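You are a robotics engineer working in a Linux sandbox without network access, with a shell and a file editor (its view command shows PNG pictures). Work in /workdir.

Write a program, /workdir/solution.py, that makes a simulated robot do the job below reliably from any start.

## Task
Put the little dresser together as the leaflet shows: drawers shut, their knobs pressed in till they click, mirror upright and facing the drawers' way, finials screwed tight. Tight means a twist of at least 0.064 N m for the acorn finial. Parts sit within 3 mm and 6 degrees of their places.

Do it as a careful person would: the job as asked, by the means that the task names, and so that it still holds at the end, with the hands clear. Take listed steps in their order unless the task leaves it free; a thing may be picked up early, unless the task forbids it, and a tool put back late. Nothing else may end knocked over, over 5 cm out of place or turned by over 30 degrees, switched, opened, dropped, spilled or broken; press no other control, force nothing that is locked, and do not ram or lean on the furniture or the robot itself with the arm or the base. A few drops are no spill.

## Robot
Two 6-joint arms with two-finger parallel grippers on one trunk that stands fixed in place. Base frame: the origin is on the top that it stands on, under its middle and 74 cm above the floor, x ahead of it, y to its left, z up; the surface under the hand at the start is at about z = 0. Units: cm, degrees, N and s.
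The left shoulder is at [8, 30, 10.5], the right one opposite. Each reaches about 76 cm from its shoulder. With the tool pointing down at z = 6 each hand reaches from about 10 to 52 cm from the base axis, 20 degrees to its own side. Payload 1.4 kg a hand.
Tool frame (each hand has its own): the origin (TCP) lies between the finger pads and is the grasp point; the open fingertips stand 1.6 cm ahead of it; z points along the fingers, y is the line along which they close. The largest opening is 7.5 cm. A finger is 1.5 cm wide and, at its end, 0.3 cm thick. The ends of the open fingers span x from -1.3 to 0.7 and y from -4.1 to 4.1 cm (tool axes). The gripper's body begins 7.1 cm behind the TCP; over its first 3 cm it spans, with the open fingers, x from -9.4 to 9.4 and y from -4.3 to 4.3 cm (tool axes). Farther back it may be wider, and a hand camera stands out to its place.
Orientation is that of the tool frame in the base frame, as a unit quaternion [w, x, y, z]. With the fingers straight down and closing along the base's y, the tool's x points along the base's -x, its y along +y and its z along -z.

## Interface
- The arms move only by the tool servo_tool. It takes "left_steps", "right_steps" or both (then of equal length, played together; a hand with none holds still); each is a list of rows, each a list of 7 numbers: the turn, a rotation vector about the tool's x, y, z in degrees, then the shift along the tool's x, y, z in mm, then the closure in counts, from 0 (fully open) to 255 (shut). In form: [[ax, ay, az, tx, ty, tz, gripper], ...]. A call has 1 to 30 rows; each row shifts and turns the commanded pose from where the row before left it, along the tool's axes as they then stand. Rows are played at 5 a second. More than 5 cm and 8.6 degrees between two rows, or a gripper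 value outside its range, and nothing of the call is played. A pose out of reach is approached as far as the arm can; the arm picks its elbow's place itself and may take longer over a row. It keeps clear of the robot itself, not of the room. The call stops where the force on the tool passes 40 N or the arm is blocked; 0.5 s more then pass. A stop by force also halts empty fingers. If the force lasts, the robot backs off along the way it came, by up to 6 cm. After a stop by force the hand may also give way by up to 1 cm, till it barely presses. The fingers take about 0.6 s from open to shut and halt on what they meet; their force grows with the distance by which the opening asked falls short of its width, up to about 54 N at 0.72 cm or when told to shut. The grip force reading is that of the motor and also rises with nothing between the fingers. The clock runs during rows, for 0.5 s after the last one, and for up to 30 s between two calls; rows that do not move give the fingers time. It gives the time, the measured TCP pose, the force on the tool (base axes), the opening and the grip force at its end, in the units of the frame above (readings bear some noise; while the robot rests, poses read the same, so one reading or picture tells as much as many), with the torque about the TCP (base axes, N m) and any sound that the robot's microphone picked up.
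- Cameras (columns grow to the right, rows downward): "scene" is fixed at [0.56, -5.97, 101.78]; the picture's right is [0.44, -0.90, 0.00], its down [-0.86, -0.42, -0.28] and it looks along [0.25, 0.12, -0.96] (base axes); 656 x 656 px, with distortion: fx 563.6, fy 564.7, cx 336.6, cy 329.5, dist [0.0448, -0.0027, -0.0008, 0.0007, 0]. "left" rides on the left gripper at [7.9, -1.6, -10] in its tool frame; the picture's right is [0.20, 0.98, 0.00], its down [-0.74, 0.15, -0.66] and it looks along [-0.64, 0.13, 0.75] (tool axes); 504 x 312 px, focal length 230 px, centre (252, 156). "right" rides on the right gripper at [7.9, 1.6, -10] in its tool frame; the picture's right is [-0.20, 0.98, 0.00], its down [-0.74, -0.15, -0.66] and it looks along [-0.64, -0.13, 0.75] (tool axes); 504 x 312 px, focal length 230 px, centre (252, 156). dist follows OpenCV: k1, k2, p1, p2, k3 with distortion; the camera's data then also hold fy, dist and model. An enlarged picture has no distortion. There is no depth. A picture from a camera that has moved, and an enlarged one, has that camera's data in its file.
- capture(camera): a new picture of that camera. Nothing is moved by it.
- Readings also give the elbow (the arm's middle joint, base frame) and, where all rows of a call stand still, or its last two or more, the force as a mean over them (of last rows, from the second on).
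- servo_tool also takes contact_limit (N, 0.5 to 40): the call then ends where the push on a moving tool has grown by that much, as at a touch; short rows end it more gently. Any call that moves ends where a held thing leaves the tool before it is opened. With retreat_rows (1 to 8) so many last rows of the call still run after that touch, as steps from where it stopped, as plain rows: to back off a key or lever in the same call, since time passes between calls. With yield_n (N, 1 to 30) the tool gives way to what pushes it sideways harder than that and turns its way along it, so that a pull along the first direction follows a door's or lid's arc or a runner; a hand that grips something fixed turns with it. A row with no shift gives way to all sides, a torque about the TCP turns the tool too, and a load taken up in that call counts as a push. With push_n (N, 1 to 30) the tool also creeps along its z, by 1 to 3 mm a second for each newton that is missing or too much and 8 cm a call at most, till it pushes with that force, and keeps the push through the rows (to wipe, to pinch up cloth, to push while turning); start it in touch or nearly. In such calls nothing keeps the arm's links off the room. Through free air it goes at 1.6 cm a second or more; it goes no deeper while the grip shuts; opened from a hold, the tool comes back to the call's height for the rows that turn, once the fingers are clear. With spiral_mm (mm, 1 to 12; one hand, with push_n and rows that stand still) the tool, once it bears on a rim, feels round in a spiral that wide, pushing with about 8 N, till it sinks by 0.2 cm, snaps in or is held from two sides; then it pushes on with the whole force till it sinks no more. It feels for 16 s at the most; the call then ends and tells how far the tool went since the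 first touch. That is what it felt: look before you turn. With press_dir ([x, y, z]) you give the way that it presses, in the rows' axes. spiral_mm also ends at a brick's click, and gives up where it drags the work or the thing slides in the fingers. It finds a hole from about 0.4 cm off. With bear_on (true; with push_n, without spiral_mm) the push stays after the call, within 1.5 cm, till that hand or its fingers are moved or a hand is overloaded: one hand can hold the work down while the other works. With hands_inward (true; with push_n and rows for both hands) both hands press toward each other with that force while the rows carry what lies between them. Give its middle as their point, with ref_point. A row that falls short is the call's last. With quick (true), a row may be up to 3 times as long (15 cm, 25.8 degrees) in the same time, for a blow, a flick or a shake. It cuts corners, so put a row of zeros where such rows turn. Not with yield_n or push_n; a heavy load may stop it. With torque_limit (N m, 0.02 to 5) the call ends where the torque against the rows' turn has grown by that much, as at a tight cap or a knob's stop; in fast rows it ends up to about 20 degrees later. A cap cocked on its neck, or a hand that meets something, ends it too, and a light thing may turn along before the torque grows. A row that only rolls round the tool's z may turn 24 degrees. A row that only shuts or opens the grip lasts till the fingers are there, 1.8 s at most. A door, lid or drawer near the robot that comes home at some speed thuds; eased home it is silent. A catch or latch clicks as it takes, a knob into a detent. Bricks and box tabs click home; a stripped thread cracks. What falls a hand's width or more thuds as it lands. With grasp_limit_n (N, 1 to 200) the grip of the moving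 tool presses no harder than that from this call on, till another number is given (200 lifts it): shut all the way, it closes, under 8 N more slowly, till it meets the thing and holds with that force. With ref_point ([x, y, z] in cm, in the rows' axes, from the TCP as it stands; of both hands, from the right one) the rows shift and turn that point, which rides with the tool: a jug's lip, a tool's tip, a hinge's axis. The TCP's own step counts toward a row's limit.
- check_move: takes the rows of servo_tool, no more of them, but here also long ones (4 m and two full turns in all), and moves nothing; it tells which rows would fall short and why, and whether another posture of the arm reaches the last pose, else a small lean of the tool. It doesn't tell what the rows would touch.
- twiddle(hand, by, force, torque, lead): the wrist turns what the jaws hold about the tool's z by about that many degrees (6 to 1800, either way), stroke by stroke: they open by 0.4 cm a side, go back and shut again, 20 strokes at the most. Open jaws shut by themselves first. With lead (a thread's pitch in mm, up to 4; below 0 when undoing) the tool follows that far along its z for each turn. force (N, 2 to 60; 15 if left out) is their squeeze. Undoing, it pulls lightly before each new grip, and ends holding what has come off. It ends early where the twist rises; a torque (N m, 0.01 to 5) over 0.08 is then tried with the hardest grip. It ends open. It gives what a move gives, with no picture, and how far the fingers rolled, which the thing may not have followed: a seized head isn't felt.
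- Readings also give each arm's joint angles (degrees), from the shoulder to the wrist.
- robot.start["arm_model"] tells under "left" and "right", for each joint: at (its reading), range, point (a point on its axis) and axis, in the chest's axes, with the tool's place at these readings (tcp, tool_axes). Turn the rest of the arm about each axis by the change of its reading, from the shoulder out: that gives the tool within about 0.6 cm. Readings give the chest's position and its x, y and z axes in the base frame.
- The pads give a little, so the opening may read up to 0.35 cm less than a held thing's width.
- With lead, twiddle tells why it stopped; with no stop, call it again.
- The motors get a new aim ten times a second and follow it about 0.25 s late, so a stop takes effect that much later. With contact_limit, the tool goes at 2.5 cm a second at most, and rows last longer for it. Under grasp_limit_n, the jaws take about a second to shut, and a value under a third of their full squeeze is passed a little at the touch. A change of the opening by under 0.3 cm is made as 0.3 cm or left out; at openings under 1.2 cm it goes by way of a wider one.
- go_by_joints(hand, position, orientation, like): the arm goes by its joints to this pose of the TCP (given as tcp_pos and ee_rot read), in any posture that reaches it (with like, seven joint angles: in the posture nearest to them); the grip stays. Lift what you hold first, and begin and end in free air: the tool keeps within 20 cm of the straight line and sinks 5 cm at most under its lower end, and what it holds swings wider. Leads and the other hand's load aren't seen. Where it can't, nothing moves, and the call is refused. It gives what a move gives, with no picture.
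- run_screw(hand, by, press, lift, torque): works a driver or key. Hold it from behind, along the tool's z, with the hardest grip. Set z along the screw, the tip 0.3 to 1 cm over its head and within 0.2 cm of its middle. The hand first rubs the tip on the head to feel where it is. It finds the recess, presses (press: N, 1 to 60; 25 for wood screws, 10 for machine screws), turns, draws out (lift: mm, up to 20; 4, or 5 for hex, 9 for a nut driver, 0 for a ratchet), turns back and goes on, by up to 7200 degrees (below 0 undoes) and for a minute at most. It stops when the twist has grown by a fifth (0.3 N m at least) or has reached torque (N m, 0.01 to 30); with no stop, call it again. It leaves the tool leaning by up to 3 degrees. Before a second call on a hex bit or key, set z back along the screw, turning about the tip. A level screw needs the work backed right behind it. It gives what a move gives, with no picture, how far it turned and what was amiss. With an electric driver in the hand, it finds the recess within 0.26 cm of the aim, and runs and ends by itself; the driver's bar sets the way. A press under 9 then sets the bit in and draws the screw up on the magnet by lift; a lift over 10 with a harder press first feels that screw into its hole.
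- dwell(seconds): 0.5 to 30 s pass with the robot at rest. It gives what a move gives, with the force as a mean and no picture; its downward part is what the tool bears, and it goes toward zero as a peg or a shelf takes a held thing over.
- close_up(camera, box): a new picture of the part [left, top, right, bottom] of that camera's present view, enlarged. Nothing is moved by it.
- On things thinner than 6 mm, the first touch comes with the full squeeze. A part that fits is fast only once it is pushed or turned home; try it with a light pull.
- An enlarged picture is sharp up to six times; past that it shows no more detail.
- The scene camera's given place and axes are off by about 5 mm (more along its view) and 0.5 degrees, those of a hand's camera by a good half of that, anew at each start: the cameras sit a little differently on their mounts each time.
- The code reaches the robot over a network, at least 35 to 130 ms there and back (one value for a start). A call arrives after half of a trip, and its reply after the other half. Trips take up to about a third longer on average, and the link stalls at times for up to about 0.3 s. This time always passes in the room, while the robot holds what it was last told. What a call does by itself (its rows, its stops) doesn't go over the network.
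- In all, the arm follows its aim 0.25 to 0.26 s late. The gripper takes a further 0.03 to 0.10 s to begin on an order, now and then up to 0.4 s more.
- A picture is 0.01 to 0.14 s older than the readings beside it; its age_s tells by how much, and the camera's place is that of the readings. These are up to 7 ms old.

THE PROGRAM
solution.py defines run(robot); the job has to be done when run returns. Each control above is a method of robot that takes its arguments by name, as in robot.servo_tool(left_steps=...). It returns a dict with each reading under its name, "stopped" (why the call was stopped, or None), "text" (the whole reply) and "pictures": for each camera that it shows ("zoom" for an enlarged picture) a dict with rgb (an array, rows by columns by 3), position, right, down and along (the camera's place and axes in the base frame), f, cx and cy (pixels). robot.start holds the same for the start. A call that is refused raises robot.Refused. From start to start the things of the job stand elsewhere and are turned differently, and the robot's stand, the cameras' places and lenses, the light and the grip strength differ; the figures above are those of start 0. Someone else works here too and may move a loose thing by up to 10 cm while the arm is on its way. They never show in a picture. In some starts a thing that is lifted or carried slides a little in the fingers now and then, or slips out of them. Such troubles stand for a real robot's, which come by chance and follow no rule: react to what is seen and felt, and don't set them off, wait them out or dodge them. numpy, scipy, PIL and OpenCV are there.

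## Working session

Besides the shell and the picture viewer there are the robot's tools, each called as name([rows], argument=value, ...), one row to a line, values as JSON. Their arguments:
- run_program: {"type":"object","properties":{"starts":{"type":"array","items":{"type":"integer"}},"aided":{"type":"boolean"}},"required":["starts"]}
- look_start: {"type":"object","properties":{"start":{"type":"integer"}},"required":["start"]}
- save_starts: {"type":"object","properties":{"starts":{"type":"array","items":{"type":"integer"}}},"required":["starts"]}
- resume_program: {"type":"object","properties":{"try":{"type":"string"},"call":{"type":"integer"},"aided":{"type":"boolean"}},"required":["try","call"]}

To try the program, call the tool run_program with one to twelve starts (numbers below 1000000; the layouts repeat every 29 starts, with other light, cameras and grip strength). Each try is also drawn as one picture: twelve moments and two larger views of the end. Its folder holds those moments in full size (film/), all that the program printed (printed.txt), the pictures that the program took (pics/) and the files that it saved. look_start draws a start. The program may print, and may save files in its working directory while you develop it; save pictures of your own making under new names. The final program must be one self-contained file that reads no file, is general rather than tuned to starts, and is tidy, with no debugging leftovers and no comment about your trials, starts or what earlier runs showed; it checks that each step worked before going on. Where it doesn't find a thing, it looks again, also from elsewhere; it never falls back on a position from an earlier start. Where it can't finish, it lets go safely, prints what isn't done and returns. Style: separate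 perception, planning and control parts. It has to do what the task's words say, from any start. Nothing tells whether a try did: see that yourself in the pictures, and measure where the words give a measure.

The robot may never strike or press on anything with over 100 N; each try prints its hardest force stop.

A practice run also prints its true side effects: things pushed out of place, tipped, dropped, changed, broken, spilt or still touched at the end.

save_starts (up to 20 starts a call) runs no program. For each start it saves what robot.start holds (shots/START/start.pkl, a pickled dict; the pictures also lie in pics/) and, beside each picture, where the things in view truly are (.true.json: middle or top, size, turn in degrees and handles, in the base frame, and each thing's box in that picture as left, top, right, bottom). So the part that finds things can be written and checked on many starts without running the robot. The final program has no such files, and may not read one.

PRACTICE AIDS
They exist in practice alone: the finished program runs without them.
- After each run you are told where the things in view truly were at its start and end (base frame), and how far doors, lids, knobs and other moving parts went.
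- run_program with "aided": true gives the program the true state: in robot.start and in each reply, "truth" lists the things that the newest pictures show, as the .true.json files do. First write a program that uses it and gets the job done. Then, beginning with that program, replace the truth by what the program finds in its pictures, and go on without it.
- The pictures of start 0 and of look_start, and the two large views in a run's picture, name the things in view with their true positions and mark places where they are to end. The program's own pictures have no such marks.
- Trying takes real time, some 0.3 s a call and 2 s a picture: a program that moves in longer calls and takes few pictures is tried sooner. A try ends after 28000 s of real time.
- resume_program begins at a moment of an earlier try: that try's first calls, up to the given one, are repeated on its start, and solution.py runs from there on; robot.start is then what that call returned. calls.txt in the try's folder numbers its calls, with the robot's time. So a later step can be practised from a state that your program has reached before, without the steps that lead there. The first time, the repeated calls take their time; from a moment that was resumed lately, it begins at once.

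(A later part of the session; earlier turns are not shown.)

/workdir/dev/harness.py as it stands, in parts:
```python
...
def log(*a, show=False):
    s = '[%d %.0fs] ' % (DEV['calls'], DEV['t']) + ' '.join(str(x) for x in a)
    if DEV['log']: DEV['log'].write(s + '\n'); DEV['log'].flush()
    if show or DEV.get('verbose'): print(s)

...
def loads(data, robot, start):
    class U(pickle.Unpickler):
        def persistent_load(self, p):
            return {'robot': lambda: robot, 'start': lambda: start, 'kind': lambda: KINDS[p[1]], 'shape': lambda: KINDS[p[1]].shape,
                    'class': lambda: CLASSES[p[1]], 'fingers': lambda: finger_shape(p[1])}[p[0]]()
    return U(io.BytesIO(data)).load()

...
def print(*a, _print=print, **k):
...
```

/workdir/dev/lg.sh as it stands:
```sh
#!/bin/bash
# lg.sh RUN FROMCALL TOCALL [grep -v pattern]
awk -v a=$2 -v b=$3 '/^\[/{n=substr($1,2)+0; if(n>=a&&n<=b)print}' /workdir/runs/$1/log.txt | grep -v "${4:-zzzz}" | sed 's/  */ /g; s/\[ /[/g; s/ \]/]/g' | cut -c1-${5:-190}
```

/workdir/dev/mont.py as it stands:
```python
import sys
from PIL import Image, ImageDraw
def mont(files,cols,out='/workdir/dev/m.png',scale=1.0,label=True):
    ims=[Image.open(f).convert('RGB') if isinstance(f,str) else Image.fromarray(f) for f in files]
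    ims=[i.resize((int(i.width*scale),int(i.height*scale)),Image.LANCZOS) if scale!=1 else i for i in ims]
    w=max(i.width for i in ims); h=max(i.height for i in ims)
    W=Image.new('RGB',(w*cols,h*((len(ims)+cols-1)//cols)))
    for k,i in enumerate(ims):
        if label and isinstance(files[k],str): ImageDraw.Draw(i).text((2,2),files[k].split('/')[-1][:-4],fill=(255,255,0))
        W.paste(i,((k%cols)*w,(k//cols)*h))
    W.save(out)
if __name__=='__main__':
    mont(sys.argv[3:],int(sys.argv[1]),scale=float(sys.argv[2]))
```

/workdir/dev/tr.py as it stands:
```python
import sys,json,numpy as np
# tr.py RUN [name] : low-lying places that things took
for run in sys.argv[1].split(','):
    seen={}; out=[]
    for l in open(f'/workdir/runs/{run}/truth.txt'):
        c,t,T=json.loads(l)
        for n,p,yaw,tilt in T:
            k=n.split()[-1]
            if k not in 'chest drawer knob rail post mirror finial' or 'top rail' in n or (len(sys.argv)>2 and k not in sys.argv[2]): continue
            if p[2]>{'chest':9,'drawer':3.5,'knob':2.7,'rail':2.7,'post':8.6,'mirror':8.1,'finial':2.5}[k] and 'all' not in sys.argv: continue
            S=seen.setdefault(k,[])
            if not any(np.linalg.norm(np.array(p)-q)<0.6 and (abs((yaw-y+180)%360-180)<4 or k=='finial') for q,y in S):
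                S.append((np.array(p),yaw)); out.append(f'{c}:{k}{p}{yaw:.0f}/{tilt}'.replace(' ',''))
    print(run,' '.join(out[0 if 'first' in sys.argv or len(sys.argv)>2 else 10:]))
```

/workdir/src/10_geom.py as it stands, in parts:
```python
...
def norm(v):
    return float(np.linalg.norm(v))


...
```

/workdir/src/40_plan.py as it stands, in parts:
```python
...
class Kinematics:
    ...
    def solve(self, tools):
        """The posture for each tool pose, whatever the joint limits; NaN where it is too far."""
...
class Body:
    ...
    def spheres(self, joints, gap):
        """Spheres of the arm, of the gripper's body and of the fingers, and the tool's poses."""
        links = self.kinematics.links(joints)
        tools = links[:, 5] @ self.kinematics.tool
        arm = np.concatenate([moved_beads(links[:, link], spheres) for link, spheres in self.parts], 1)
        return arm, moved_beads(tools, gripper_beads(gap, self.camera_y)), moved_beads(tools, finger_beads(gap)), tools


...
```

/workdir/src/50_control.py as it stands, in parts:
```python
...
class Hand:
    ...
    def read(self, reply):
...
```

```bash
cd /workdir; dev/lg.sh 046_start19 780 828 'review\|TRUE' 220; python3 dev/tr.py 046_start19 | cut -c1-1800; tail -12 runs/046_start19/printed.txt | cut -c1-250
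```

```text
[780 1192s] press right [-0. -0.4 -0.6] () moved [-0.03 -0.17 -0.43] turned [-1.2 1.5 0.]
[781 1195s] press right [-0. -0.3 -1.5] (0.2, 14) moved [0.03 0.15 -0.31] turned [-1.2 1.5 0.3]
[782 1199s] press right [-0. -0.3 -1.5] (0.1, 14) moved [-0.05 -0.22 0.48] turned [-0.7 0.8 -0.2]
[784 1199s] measure 2 mirror ev 0.66/555 mv 0.16/0.2 post ev 0.68/356 mv 0.09/1.2 post ev 0.72/110 mv 0.09/0.6 chest ev 0.74/15 mv 0.08/0.0 ABSENT hands 0.01/0.0 0.11/0.1 cpu 0.3
[784 1199s] check mirror in 1.20 tip 1.07 aside [0.33 0.05 -0.] turn [-0.7 -0.9 -0.4]
[785 1201s] glide right want [0.24 -0.95 1.4 -1.53 0.35 0.02] left [0.15 -0.99 0.78 -0.86 0.06 -0.08] err [-0.15 0.05 0.44]
[786 1202s] glide right want [0.15 -0.99 0.78 -0.86 0.06 -0.08] left [0.03 -0.16 -0.32 0.11 0.07 -0.08] err [-0.07 0.01 0.28]
[787 1203s] glide right want [0.03 -0.16 -0.32 0.11 0.07 -0.08] left [0.03 -0.14 -0.06 0.03 0.08 -0.08] err [-0.07 0.01 0.13]
[789 1203s] measure 2 mirror ev 0.65/559 mv 0.03/0.2 post ev 0.72/334 mv 0.04/0.4 post ev 0.72/121 mv 0.06/0.4 chest ev 0.80/15 mv 0.04/0.0 ABSENT hands 0.03/0.0 0.04/0.1 cpu 0.3
[789 1203s] check mirror in 1.16 tip 1.13 aside [0.05 0.05 -0.] turn [-0.1 -0.2 0.1]
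[790 1208s] glide right want [0.05 -2.76 8.05 -5.63 0.04 -0.17] left [0.07 0.5 -0.52 0.49 0.09 -0.09] err [-0.03 0.08 -0.15]
[791 1211s] press right [0. 0. -1.5] (0.15, 12) moved [0. -0.2 -0.08] turned [0.1 -0.5 -0.1]
[793 1211s] measure 2 mirror ev 0.65/536 mv 0.29/0.7 post ev 0.74/305 mv 0.05/0.3 post ev 0.72/107 mv 0.09/0.6 chest ev 0.55/12 mv 0.02/0.1 ABSENT hands 0.05/0.1 0.15/0.2 cpu 0.4
[793 1211s] check mirror in 2.64 tip 2.74 aside [0.15 -0.07 0.] turn [0.2 0.7 -0.1]
[795 1213s] gap right 2.76 None -> 2.76 0.1
[796 1216s] glide right want [-0. 7.61 -21.86 14.25 0. 0.] left [0.2 1.94 -1.92 2.26 0.06 -0.1] err [-0.13 0.12 -0.81]
[800 1216s] measure 4 mirror ev 0.65/1103 mv 0.95/6.6 post ev 0.70/617 mv 0.06/1.9 post ev 0.72/212 mv 0.05/0.8 chest ev 0.77/119 mv 0.04/0.0 hands 0.03/0.0 0.16/0.1 cpu 0.8
[800 1216s] check mirror in 2.68 tip 2.69 aside [0.1 -0.04 -0.] turn [-6.6 0.1 0.1]
[800 1216s] == finial 1
[801 1225s] REPLY ['stopped in row 30 (right hand): the arm was blocked; the commanded pose is now the measured one'] stopped in row 30 (right hand): the arm was blocked; the commanded pose is now the measured one ['stop
[802 1226s] AIM ANEW right [0.92 -68.45 108.45 -19.3 1.28 0.7] -> [0. -9.69 21.98 -9.88 0. 0.]
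[802 1226s] TROUBLE finial 1: a move was stopped: stopped in row 30 (right hand): the arm was blocked; the commanded pose is now the measured one < put_finial fetch pick_up locate inspect watch travel follow play
[803 1227s] near limit right [16.9 63. -85.9 -3.1 -11.6 16.7]
[808 1230s] measure 4 hands 0.06/0.1 0.00/0.0 cpu 0.2
[809 1238s] REPLY ['stopped in row 30 (right hand): the arm was blocked (hand on something outside); the commanded pose is now the measured one'] stopped in row 30 (right hand): the arm was blocked (hand on something out
[810 1239s] AIM ANEW right [0.32 -52.87 93. -18.96 2.02 1.54] -> [0. -8.51 22.68 -9.97 0. 0.]
[810 1239s] TROUBLE finial 1: a move was stopped: stopped in row 30 (right hand): the arm was blocked (hand on something outside); the commanded pose is now the measured one < put_finial fetch pick_up locate inspect watc
[811 1240s] near limit right [17. 66.1 -87.3 -2.6 -13.3 15.9]
[812 1241s] REPLY ['stopped in row 3 (right hand): the force on the tool passed its limit at 40 N (the readings are from after the stop); the commanded pose is now the measured one'] stopped in row 3 (right hand): the fo
[813 1242s] AIM ANEW right [0. -9.29 19.14 -9.7 0. 0.] -> [0. -6.48 13.88 -7.2 0. 0.]
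[813 1242s] TROUBLE finial 1: a move was stopped: stopped in row 3 (right hand): the force on the tool passed its limit at 40 N (the readings are from after the stop); the commanded pose is now the measured one < recover
[814 1243s] near limit right [17.1 65. -81.4 -4.4 -13.6 15.8]
[819 1245s] measure 4 hands 0.03/0.1 0.00/0.0 cpu 0.2
[820 1253s] REPLY ['stopped in row 30 (right hand): the force on the tool passed its limit at 40 N (the readings are from after the stop); the commanded pose is now the measured one'] stopped in row 30 (right hand): the 
[821 1254s] AIM ANEW right [0.51 -64.61 106.39 -27.33 3.95 1.94] -> [0. -8.5 22.18 -10.08 0. 0.]
[821 1254s] TROUBLE finial 1: a move was stopped: stopped in row 30 (right hand): the force on the tool passed its limit at 40 N (the readings are from after the stop); the commanded pose is now the measured one < put_fi
[822 1255s] near limit right [17.6 75. -87.1 -2.9 -16.7 14.2]
[827 1258s] measure 4 hands 0.01/0.0 0.00/0.0 cpu 0.2
[827 1258s] TROUBLE finial 1: the right arm found no free way < put_finial fetch pick_up locate inspect watch travel
[827 1258s] FAILED finial 1 Trouble('finial 1 failed')
[827 1258s] Traceback (most recent call last):
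[827 1258s] end pics 360 cpu 155 wall 2656
046_start19 5:knob[27.4,30.6,2.4]-93/90 38:finial[25.0,-34.1,2.4]171/90 42:finial[25.0,-33.8,1.8]171/89 58:chest[36.3,-0.9,4.9]-108/0 59:chest[36.8,-1.0,4.9]-94/0 65:drawer[28.1,23.6,2.8]-95/88 621:post[24.0,-24.5,8.4]88/9
[71] drawer 1: the drawer has been moved
[567] post 2: the post would not lift
[611] post 2: the post would not lift
[622] post 2: something holds the left arm back
[636] post 2: the post cannot be brought into reach
[802] finial 1: a move was stopped: stopped in row 30 (right hand): the arm was blocked; the commanded pose is now t
[810] finial 1: a move was stopped: stopped in row 30 (right hand): the arm was blocked (hand on something outside);
[813] finial 1: a move was stopped: stopped in row 3 (right hand): the force on the tool passed its limit at 40 N (t
[821] finial 1: a move was stopped: stopped in row 30 (right hand): the force on the tool passed its limit at 40 N (
[827] finial 1: the right arm found no free way
[827 1258s] FAILED finial 1 Trouble('finial 1 failed')
[827 1258s] end pics 360 cpu 155 wall 2656
```

```bash
cd /workdir/dev; cat > t34.py <<'EOF'
from lib import *
out=[]
for run in sorted(glob.glob('/workdir/runs/04[56]_*')):
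    lines=open(run+'/log.txt').read().split('\n')
    hits=[int(l[1:].split()[0]) for l in lines if "REPLY" in l and "other arm" in l]
    prev=0; last=np.zeros(12)
    for f in sorted(glob.glob(run+'/m[0-9]*.pkl')):
        call=int(f[-8:-4])
        try: job,_,_=loads(open(f,'rb').read(),None,None)
        except Exception as e: continue
        L,R=job.link.hands; qs=[h.kinematics.solve(h.command) for h in (L,R)]
        hit=any(prev<c<=call for c in hits); prev=call
        if not hit and np.abs(last-np.r_[qs[0],qs[1]]).max()<1.0: continue
        last=np.r_[qs[0],qs[1]]
        if not np.isfinite(last).all(): continue
        S=[[s[0] for s in h.body.spheres(q[None],h.gap)[:3]] for h,q in zip((L,R),qs)]
        def nearest(a,b):
            d=np.linalg.norm(a[:,None,:3]-b[None,:,:3],axis=2)-a[:,None,3]-b[None,:,3]; i,k=np.unravel_index(d.argmin(),d.shape); return d.min(),i,k
        g=nearest(np.vstack(S[0][:2]),np.vstack(S[1][:2])); f1=nearest(S[0][2],np.vstack(S[1])); f2=nearest(np.vstack(S[0]),S[1][2])
        if hit or min(g[0],f1[0],f2[0])<2.6: out.append((g[0],'%s %d %s body %.1f(%d,%d) Lfing %.1f(%d,%d) Rfing %.1f(%d,%d)'%(run[-11:],call,'HIT' if hit else '',*g,*f1,*f2)))
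    print(run[-11:],hits,end='; ')
print()
for _,s in sorted(out)[:70]: print(s)
print([s for _,s in sorted(out)[70:] if 'HIT' in s])
print(len(S[0][0]),len(S[0][1]), L.kinematics.limits.T, L.kinematics.points)
EOF
python3 t34.py | cut -c1-400; grep -h -B0 -A6 "take mirror" ../runs/046*/log.txt | head -0; for r in ../runs/046*; do awk '/== mirror$/{f=1} /== finial 1/{f=0} f&&/travel/&&/ (2[5-9]|3[0-9])\.[0-9]+\] q/{print FILENAME, $0; exit}' $r/log.txt | cut -c1-130; done
```

```text
/045_start0 [138]; 045_start12 []; 045_start14 [258]; 045_start19 []; /045_start5 []; /045_start8 []; /046_start0 []; 046_start10 [242]; 046_start12 []; 046_start14 []; 046_start16 []; 046_start17 [152]; 046_start19 []; /046_start3 []; /046_start5 [176]; /046_start7 [180, 233, 270, 325]; /046_start8 []; /046_start9 []; 
/046_start3 323  body -0.7(43,55) Lfing -1.2(65,53) Rfing 2.5(59,72)
046_start10 101  body -0.3(21,14) Lfing 4.9(75,22) Rfing 5.5(43,66)
/046_start3 306  body -0.3(45,55) Lfing -0.5(76,55) Rfing 4.7(86,66)
/046_start9 226  body -0.3(44,55) Lfing -1.1(75,55) Rfing 3.9(59,72)
/046_start3 320  body -0.2(44,55) Lfing -0.1(75,55) Rfing 2.9(67,66)
045_start19 287  body -0.1(44,55) Lfing -0.3(65,53) Rfing 1.3(67,66)
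/046_start7 157  body 0.0(21,14) Lfing 4.6(75,22) Rfing 5.3(43,66)
/046_start3 311  body 0.0(45,55) Lfing -0.2(76,55) Rfing 4.1(76,66)
045_start14 188  body 0.0(19,14) Lfing 5.5(72,55) Rfing 7.5(43,66)
046_start19 356  body 0.1(44,55) Lfing 0.1(65,53) Rfing 1.5(67,66)
046_start16 243  body 0.2(19,16) Lfing 4.3(77,22) Rfing 6.5(45,66)
/046_start7 395  body 0.3(19,15) Lfing 3.4(72,55) Rfing 5.3(44,66)
/046_start3 316  body 0.3(44,55) Lfing -0.2(75,55) Rfing 3.9(67,66)
046_start16 176  body 0.3(21,14) Lfing 5.3(75,22) Rfing 6.3(44,66)
/045_start5 248  body 0.4(22,42) Lfing -2.2(40,47) Rfing -0.9(60,76)
046_start14 247  body 0.4(19,15) Lfing 4.1(75,22) Rfing 6.1(120,66)
/046_start9 106  body 0.5(21,14) Lfing 3.9(74,22) Rfing 3.7(43,66)
046_start10 162  body 0.5(21,14) Lfing 4.5(76,22) Rfing 5.3(44,66)
/046_start3 332  body 0.6(46,55) Lfing 1.8(77,55) Rfing 5.6(116,66)
/046_start0 128  body 0.6(19,15) Lfing 3.5(76,22) Rfing 4.8(44,66)
/046_start7 787  body 0.6(44,49) Lfing 0.8(77,46) Rfing 2.0(133,77)
045_start19 284  body 0.6(45,55) Lfing 0.4(77,53) Rfing 2.2(76,66)
/045_start5 148  body 0.6(42,55) Lfing 2.8(72,55) Rfing 4.7(45,66)
046_start19 206  body 0.6(19,15) Lfing 3.4(76,42) Rfing 4.9(44,72)
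/046_start0 65  body 0.6(21,15) Lfing 4.9(75,22) Rfing 5.3(44,66)
/046_start7 741  body 0.6(31,42) Lfing 0.7(71,42) Rfing 1.6(133,72)
/045_start0 175  body 0.7(19,15) Lfing 3.4(76,22) Rfing 4.6(44,66)
/045_start0 76  body 0.7(21,15) Lfing 3.6(76,22) Rfing 4.9(44,66)
046_start16 308  body 0.7(44,55) Lfing 0.3(76,53) Rfing 1.1(67,66)
046_start19 353  body 0.7(45,55) Lfing 0.8(77,53) Rfing 2.1(59,56)
/046_start3 73  body 0.7(21,14) Lfing 3.2(76,42) Rfing 3.8(45,72)
/046_start9 223  body 0.8(45,55) Lfing 0.4(76,55) Rfing 3.9(76,66)
/046_start7 458  body 0.8(41,20) Lfing -0.5(25,22) Rfing 0.8(63,66)
046_start19 285  body 0.8(19,15) Lfing 4.1(77,55) Rfing 5.2(44,72)
/046_start3 301  body 0.8(45,55) Lfing 0.3(76,55) Rfing 5.3(76,66)
045_start19 134  body 0.8(43,55) Lfing 3.8(74,55) Rfing 6.1(63,4)
/046_start7 573  body 0.9(22,41) Lfing 2.5(66,133) Rfing 0.3(22,77)
/046_start7 793  body 0.9(44,49) Lfing 0.8(77,46) Rfing 2.4(91,71)
/046_start9 217  body 0.9(45,55) Lfing 0.6(76,55) Rfing 5.1(86,66)
046_start14 174  body 1.0(21,13) Lfing 5.8(74,22) Rfing 6.8(43,66)
/046_start7 462  body 1.0(41,22) Lfing -0.2(77,22) Rfing 2.4(133,66)
045_start19 267  body 1.1(46,55) Lfing 1.3(77,55) Rfing 5.2(106,66)
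/046_start5 72  body 1.1(21,14) Lfing 4.6(75,22) Rfing 4.9(43,66)
045_start19 104  body 1.1(21,14) Lfing 4.6(77,55) Rfing 5.0(44,72)
046_start17 149  body 1.1(21,13) Lfing 5.3(75,22) Rfing 6.7(44,66)
/046_start0 305  body 1.2(43,55) Lfing -0.4(45,54) Rfing 3.7(59,72)
/045_start8 133  body 1.2(21,14) Lfing 3.3(76,42) Rfing 3.2(45,72)
046_start16 312  body 1.2(31,22) Lfing 0.6(71,22) Rfing 2.4(127,66)
045_start12 159  body 1.2(19,15) Lfing 3.9(76,42) Rfing 5.9(45,72)
046_start16 305  body 1.3(44,55) Lfing 1.0(77,53) Rfing 2.0(67,66)
/045_start5 165  body 1.3(42,55) Lfing 3.0(72,55) Rfing 7.2(121,66)
045_start14 126  body 1.3(21,13) Lfing 5.8(75,22) Rfing 6.9(43,66)
046_start19 708  body 1.3(22,19) Lfing 3.6(66,18) Rfing 8.1(55,71)
046_start10 229  body 1.4(44,55) Lfing 0.8(65,53) Rfing 1.6(59,66)
/046_start3 327  body 1.4(46,55) Lfing 1.0(71,22) Rfing 3.1(127,66)
/046_start3 145  body 1.4(19,14) Lfing 5.9(74,22) Rfing 6.9(43,66)
/046_start0 216  body 1.4(44,55) Lfing 0.7(65,53) Rfing 1.4(67,66)
046_start19 350  body 1.4(46,55) Lfing 1.9(77,55) Rfing 3.3(76,56)
046_start16 384  body 1.4(43,55) Lfing -0.2(63,55) Rfing 4.1(59,66)
046_start16 388  body 1.4(46,55) Lfing 1.7(71,22) Rfing 3.7(127,66)
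046_start10 309  body 1.5(36,42) Lfing 1.5(77,42) Rfing 3.1(127,72)
045_start12 219  body 1.5(45,55) Lfing 0.5(77,55) Rfing 3.3(59,66)
046_start16 381  body 1.5(44,55) Lfing 0.2(65,55) Rfing 4.4(67,66)
045_start19 281  body 1.5(45,55) Lfing 1.4(77,53) Rfing 3.2(76,66)
/045_start5 89  body 1.5(21,14) Lfing 4.8(75,22) Rfing 5.4(44,66)
/046_start5 79  body 1.5(19,10) Lfing 5.6(35,22) Rfing 7.1(71,66)
046_start12 602  body 1.6(55,55) Lfing 2.6(0,117) Rfing 2.6(56,61)
046_start14 181  body 1.6(19,10) Lfing 6.3(61,55) Rfing 8.4(63,66)
/046_start5 133  body 1.6(42,55) Lfing 3.3(77,22) Rfing 4.3(45,66)
/046_start9 230  body 1.6(46,55) Lfing 2.5(71,22) Rfing 4.4(127,66)
['046_start17 160 HIT body 4.1(21,13) Lfing 8.0(75,22) Rfing 9.5(43,66)', '/046_start5 181 HIT body 5.9(19,7) Lfing 6.6(77,42) Rfing 6.9(133,61)', '/046_start7 335 HIT body 6.1(21,13) Lfing 11.1(72,22) Rfing 9.9(42,66)', '/045_start0 148 HIT body 6.8(19,10) Lfing 12.7(77,55) Rfing 13.8(19,72)', '/046_start7 280 HIT body 7.3(21,14) Lfing 12.5(73,22) Rfing 12.0(42,66)', '/046_start7 244 HIT body 7.6
22 34 [[-173.  -88.  -88. -178.  -88. -118.]
 [ 148.  118.   85.   -2.   88.  118.]] [[ 5.99 30.01  6.41]
 [ 7.99 30.01 10.5 ]
 [ 7.99 30.01 36.9 ]
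 [32.49 30.01 42.9 ]
 [32.49 30.01 35.5 ]
 [32.49 30.01 31.97]]
../runs/046_start0/log.txt [487 763s]  travel right to [32.98  3.49 28.67] q [ 41.  17. -33. -23.  34.  35.] left [ 0.13  0.21  0.
../runs/046_start10/log.txt [494 757s]  travel right to [33.91  0.69 28.23] q [ 38.  19. -40. -12.  33.  40.] left [-0.19 -0.26  0
../runs/046_start16/log.txt [570 915s]  travel right to [33.08  4.57 27.88] q [ 43.  18. -35. -24.  34.  34.] left [ 0.33  0.05 -0
../runs/046_start19/log.txt [736 1136s]  travel right to [34.17  1.27 28.18] q [ 39.  18. -37. -16.  32.  38.] left [-0.21 -0.04  
../runs/046_start3/log.txt [501 752s]  travel right to [33.69  1.69 28.54] q [ 40.  22. -44. -11.  33.  40.] left [-0.01 -0.39  0.
../runs/046_start7/log.txt [721 1122s]  travel right to [34.27  4.9  28.41] q [ 43.  35. -65.  -4.  32.  38.] left [ 0.27  2.56 -4
../runs/046_start8/log.txt [524 853s]  travel right to [33.79  4.25 28.51] q [ 42.  19. -37. -22.  34.  35.] left [ 0.11 -0.22  0.
```

```bash
cd /workdir; dev/lg.sh 046_start8 412 428 'review\|TRUE\|measure' 220; echo; dev/lg.sh 046_start10 744 756 'review\|TRUE\|measure' 220; echo; dev/lg.sh 046_start8 190 215 'review\|TRUE\|measure' 220; echo; grep -h "AIM ANEW" runs/046*/log.txt | wc -l;  grep -h "near limit" runs/046*/log.txt | sed 's/[][]/ /g' | awk '$8<-66{n++} END{print n, NR}'; grep -h "travel" runs/046*/log.txt | sed 's/[][]/ /g' | awk '$12<-55{print $0}' | cut -c1-150 | head -20; cat dev/mk.sh dev/y1.py dev/y3.py
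```

```text
[412 671s] glide right want [5.54 -0.06 3.71 -7.73 -1.81 -5.94] left [-0.1 -0.97 0.15 -0.24 -0.01 -0.25] err [-0.01 -0.04 0.27]
[413 672s] glide right want [-0.1 -0.97 0.15 -0.24 -0.01 -0.25] left [-0.1 0.13 -0.12 0.13 -0. 0.47] err [0.07 -0.03 0.01]
[414 673s] gap right 0 54 -> 1.51 59.0
[415 675s] glide right want [-0. 0.38 -3.6 3.22 0. 0.] left [-0.09 -0.71 -0.31 0.2 0.09 0.08] err [-0.02 -0.02 0.4]
[416 676s] glide right want [-0.09 -0.05 -4.53 3.76 0.09 0.08] left [-0.41 -0.56 -0.08 0.22 0.1 0.18] err [0.01 -0.14 0.22]
[417 679s] travel left to [27.58 29.89 19.61] q [0. -28. 22. -24. 0. 0.] left [0.63 0.47 0.15 0.23 -0.65 -0.84] cpu 0.0
[419 685s] AIM ANEW right [0. 2.31 -6.24 1.08 0. -0.23] -> [0. 0. 1.22 0. 0. 0.]
[419 685s] TROUBLE post 1: something holds the right arm back < put_tenon fetch travel follow
[426 690s] glide right want [0.37 -3.87 6.11 -6.2 0.6 -1.08] left [-0.16 -6.08 11.65 -7.98 0.01 -1.09] err [0.24 0.14 0.5]
[428 698s] travel left to [30.67 10.34 11.27] q [-55. -7. 30. -47. 18. -56.] left [-0.4 -0.2 -0.15 -0.06 0.26 0.81] cpu 0.5

[745 1294s] orient finial 0.54 [24.65 -38.6 1.2] [1. 0.03 0.04] was [1. -0.09 -0.02]
[748 1307s] AIM ANEW left [-0.18 3.59 -6.5 3.13 -0.08 0.] -> [-0.05 0. 1.32 0. 0. 0.]
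[748 1307s] TROUBLE finial 2: something holds the left arm back < put_finial fetch pick_up locate inspect watch travel follow
[756 1309s] orient finial 0.58 [24.68 -38.51 1.2] [1. 0.02 0.03] was [1. -0.08 0.01]

[190 326s] glide left want [0.18 1.35 2.51 -4.86 -0.47 -0.98] left [-0.09 -0.27 0.3 -0.07 -0.07 -0.73] err [-0.06 -0.03 -0.08]
[192 329s] glide left want [-0.1 1.81 4.19 -6.08 -0.13 -0.69] left [-0.06 -0.22 0.03 0.05 -0.07 0.01] err [0.02 -0.04 0.06]
[193 330s] gap left 0 54 -> 1.84 59.1
[194 332s] glide left want [-0. -1.81 -3.02 4.84 0. 0.] left [-0.08 0.69 -0.27 -0.05 -0.03 0.19] err [0.08 -0.02 -0.05]
[195 333s] glide left want [-0.08 -0.67 -3.83 4.87 -0.03 0.19] left [0.02 0.78 -0.37 0.15 -0.12 0.01] err [0.06 -0. -0.06]
[197 346s] REPLY ["left hand out of reach, approached as far as the arm can: row 23 (row 23: the arm can't take that pose from this posture; short by 2.6 cm and 2.0 degrees)"] None ['truth']
[198 347s] AIM ANEW left [7.97 9.6 3.59 28.97 -10.11 19.9] -> [181.34 8.02 0.48 -58.09 -105.71 -175.87]
[199 351s] travel right to [27.39 -29.84 19.26] q [0. -28. 22. -24. 0. 0.] left [-0.36 -0.33 0.26 -0.65 0.2 1.05] cpu 0.1
[199 351s] near limit left [163.7 -25.6 -10.6 -168.8 -75.3 -89.5]
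[202 370s] REPLY ['left hand out of reach, approached as far as the arm can: row 24 (row 24: joint 6 at its end (1 is at the shoulder); short by 2.5 cm and 7.0 degrees)'] None ['truth']
[203 371s] AIM ANEW left [7.24 4.9 -4.31 -11.86 0. 41.14] -> [-180.27 -4.35 0. 43.5 129.8 178.2]
[207 396s] REPLY ["left hand out of reach, approached as far as the arm can: row 22 (row 22: the arm would meet the robot's body; short by 0.7 cm and 2.0 degrees)"] None ['truth']
[208 396s] AIM ANEW left [-0.37 4.17 7.04 -7.95 -0.19 1.18] -> [-0.17 0. 0.06 0. 0. 0.16]
[208 396s] TROUBLE knob 1: the left arm found no free way < put_knob fetch travel
[215 404s] travel left to [22.94 -0.09 5.84] q [-77. 8. 29. -53. 48. 68.] left [0.12 0.17 0.3 -0.82 -0.08 0.65] cpu 0.1

52
5 168
 385 592s   travel right to  36.18 12.36 23.41  q   48.  42. -60. -18.  27.  32.  left  -0.36 -0.12  1.67 -0.99  0.64  0.4   cpu 0.1
 673 1050s   travel right to  35.76 12.57 27.18  q   72.  45. -61.  -4. -47. 117.  left   0.57 -0.38  0.98 -1.19 -0.61 -0.33  cpu 0.2
 287 438s   travel right to  33.91  6.16 11.9   q   49.  52. -59.  -1.  11.   8.  left   0.05 -0.11  0.89 -0.41  0.15 -0.31  cpu 0.1
 777 1352s   travel left to  42.99 -7.08 30.46  q  -34.  39. -62. -12. -23. 102.  left   0.12  1.43 -0.84  0.7  -0.27  1.12  cpu 0.0
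 952 1620s   travel left to  43.41 -6.54 28.88  q  -33.  38. -60. -13. -23. 102.  left  -0.22  0.15 -1.47 -0.28  0.23  0.41  cpu 0.1
 383 606s   travel right to  37.16 10.46 22.61  q   45.  39. -56. -19.  30.  35.  left  -0.61 -0.08 -0.14 -0.53  0.86 -0.37  cpu 0.1
 596 1041s   travel left to   23.89 -20.74  24.04  q  -62.  42. -59. -14. -13.  94.  left   0.1   0.7  -1.18  0.98 -0.46 -0.23  cpu 0.0
 598 1044s   travel left to   23.67 -20.39  23.21  q  -62.  42. -59. -14. -13.  94.  left   0.    0.77 -2.57  0.38 -0.04 -0.09  cpu 0.0
 472 776s   travel right to  36.52 13.88 25.63  q   48.  43. -64. -21.  30.  29.  left   0.1  -0.89  2.91 -1.4  -0.12 -0.04  cpu 0.1
 464 745s   travel right to  36.42 13.82 24.93  q   48.  41. -61. -23.  30.  29.  left  -0.32 -0.77  1.6  -0.91  0.52  0.04  cpu 0.1
 649 971s   travel left to   17.65 -23.43  21.6   q  -68.  47. -61. -15. -17.  86.  left   0.08  3.94 -5.57  3.75 -0.13 -0.29  cpu 0.0
 406 601s   travel right to  36.55  9.1  22.67  q   46.  44. -67.  -9.  27.  36.  left  -0.04 -0.88  1.46 -1.9  -0.56  0.74  cpu 0.1
 721 1122s   travel right to  34.27  4.9  28.41  q   43.  35. -65.  -4.  32.  38.  left   0.27  2.56 -4.74  1.09  0.49  0.05  cpu 0.8
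#!/bin/bash
# mk.sh "extras" starts...
x=$1; shift; a=(); b=(); i=0; for s in "$@"; do if ((i++%2)); then b+=($s); else a+=($s); fi; done
cd /workdir/dev; (python3 mock.py $x ${a[@]} > /tmp/a.txt 2>&1 & python3 mock.py $x ${b[@]} > /tmp/b.txt 2>&1; wait)
cat /tmp/a.txt /tmp/b.txt | sed 's/\[[0-9]* [0-9]*s\] TIGHT [a-z]* \(0.[0-3]\|-0.[0-2]\) .*//' | tr -d '\n' | sed 's/wall [0-9]*/\n/g; s/  */ /g; s/\[ /[/g; s/ \]/]/g' | tr -d "'" | cut -c1-${W:-700}
_sw=Planner.sweep
def sw(self,part):
    t=time.time(); r=_sw(self,part); log('SWEEP',part.middle,r and (r[0].side,r[1][:,:3,3].round(1).tolist(),r[0].reach(r[1]).round().tolist()),'%.1fs'%(time.time()-t),show=True); return r
Planner.sweep=sw
_f2=Hand.follow
def f2(self,way,pace=1.0,free=True):
    P=DEV['job'].planner; room=P.room(self); room.obstacles=room.obstacles[:2]; Q=paced(self.kinematics,np.vstack([self.posture,way]),1.0); g=room.clearance(Q)
    if g.min()<0.2: print('\nWHY',g.argmin(),len(g),Q[g.argmin()].round()); why(room,Q[g.argmin()])
    return _f2(self,way,pace,free)
Hand.follow=f2
```

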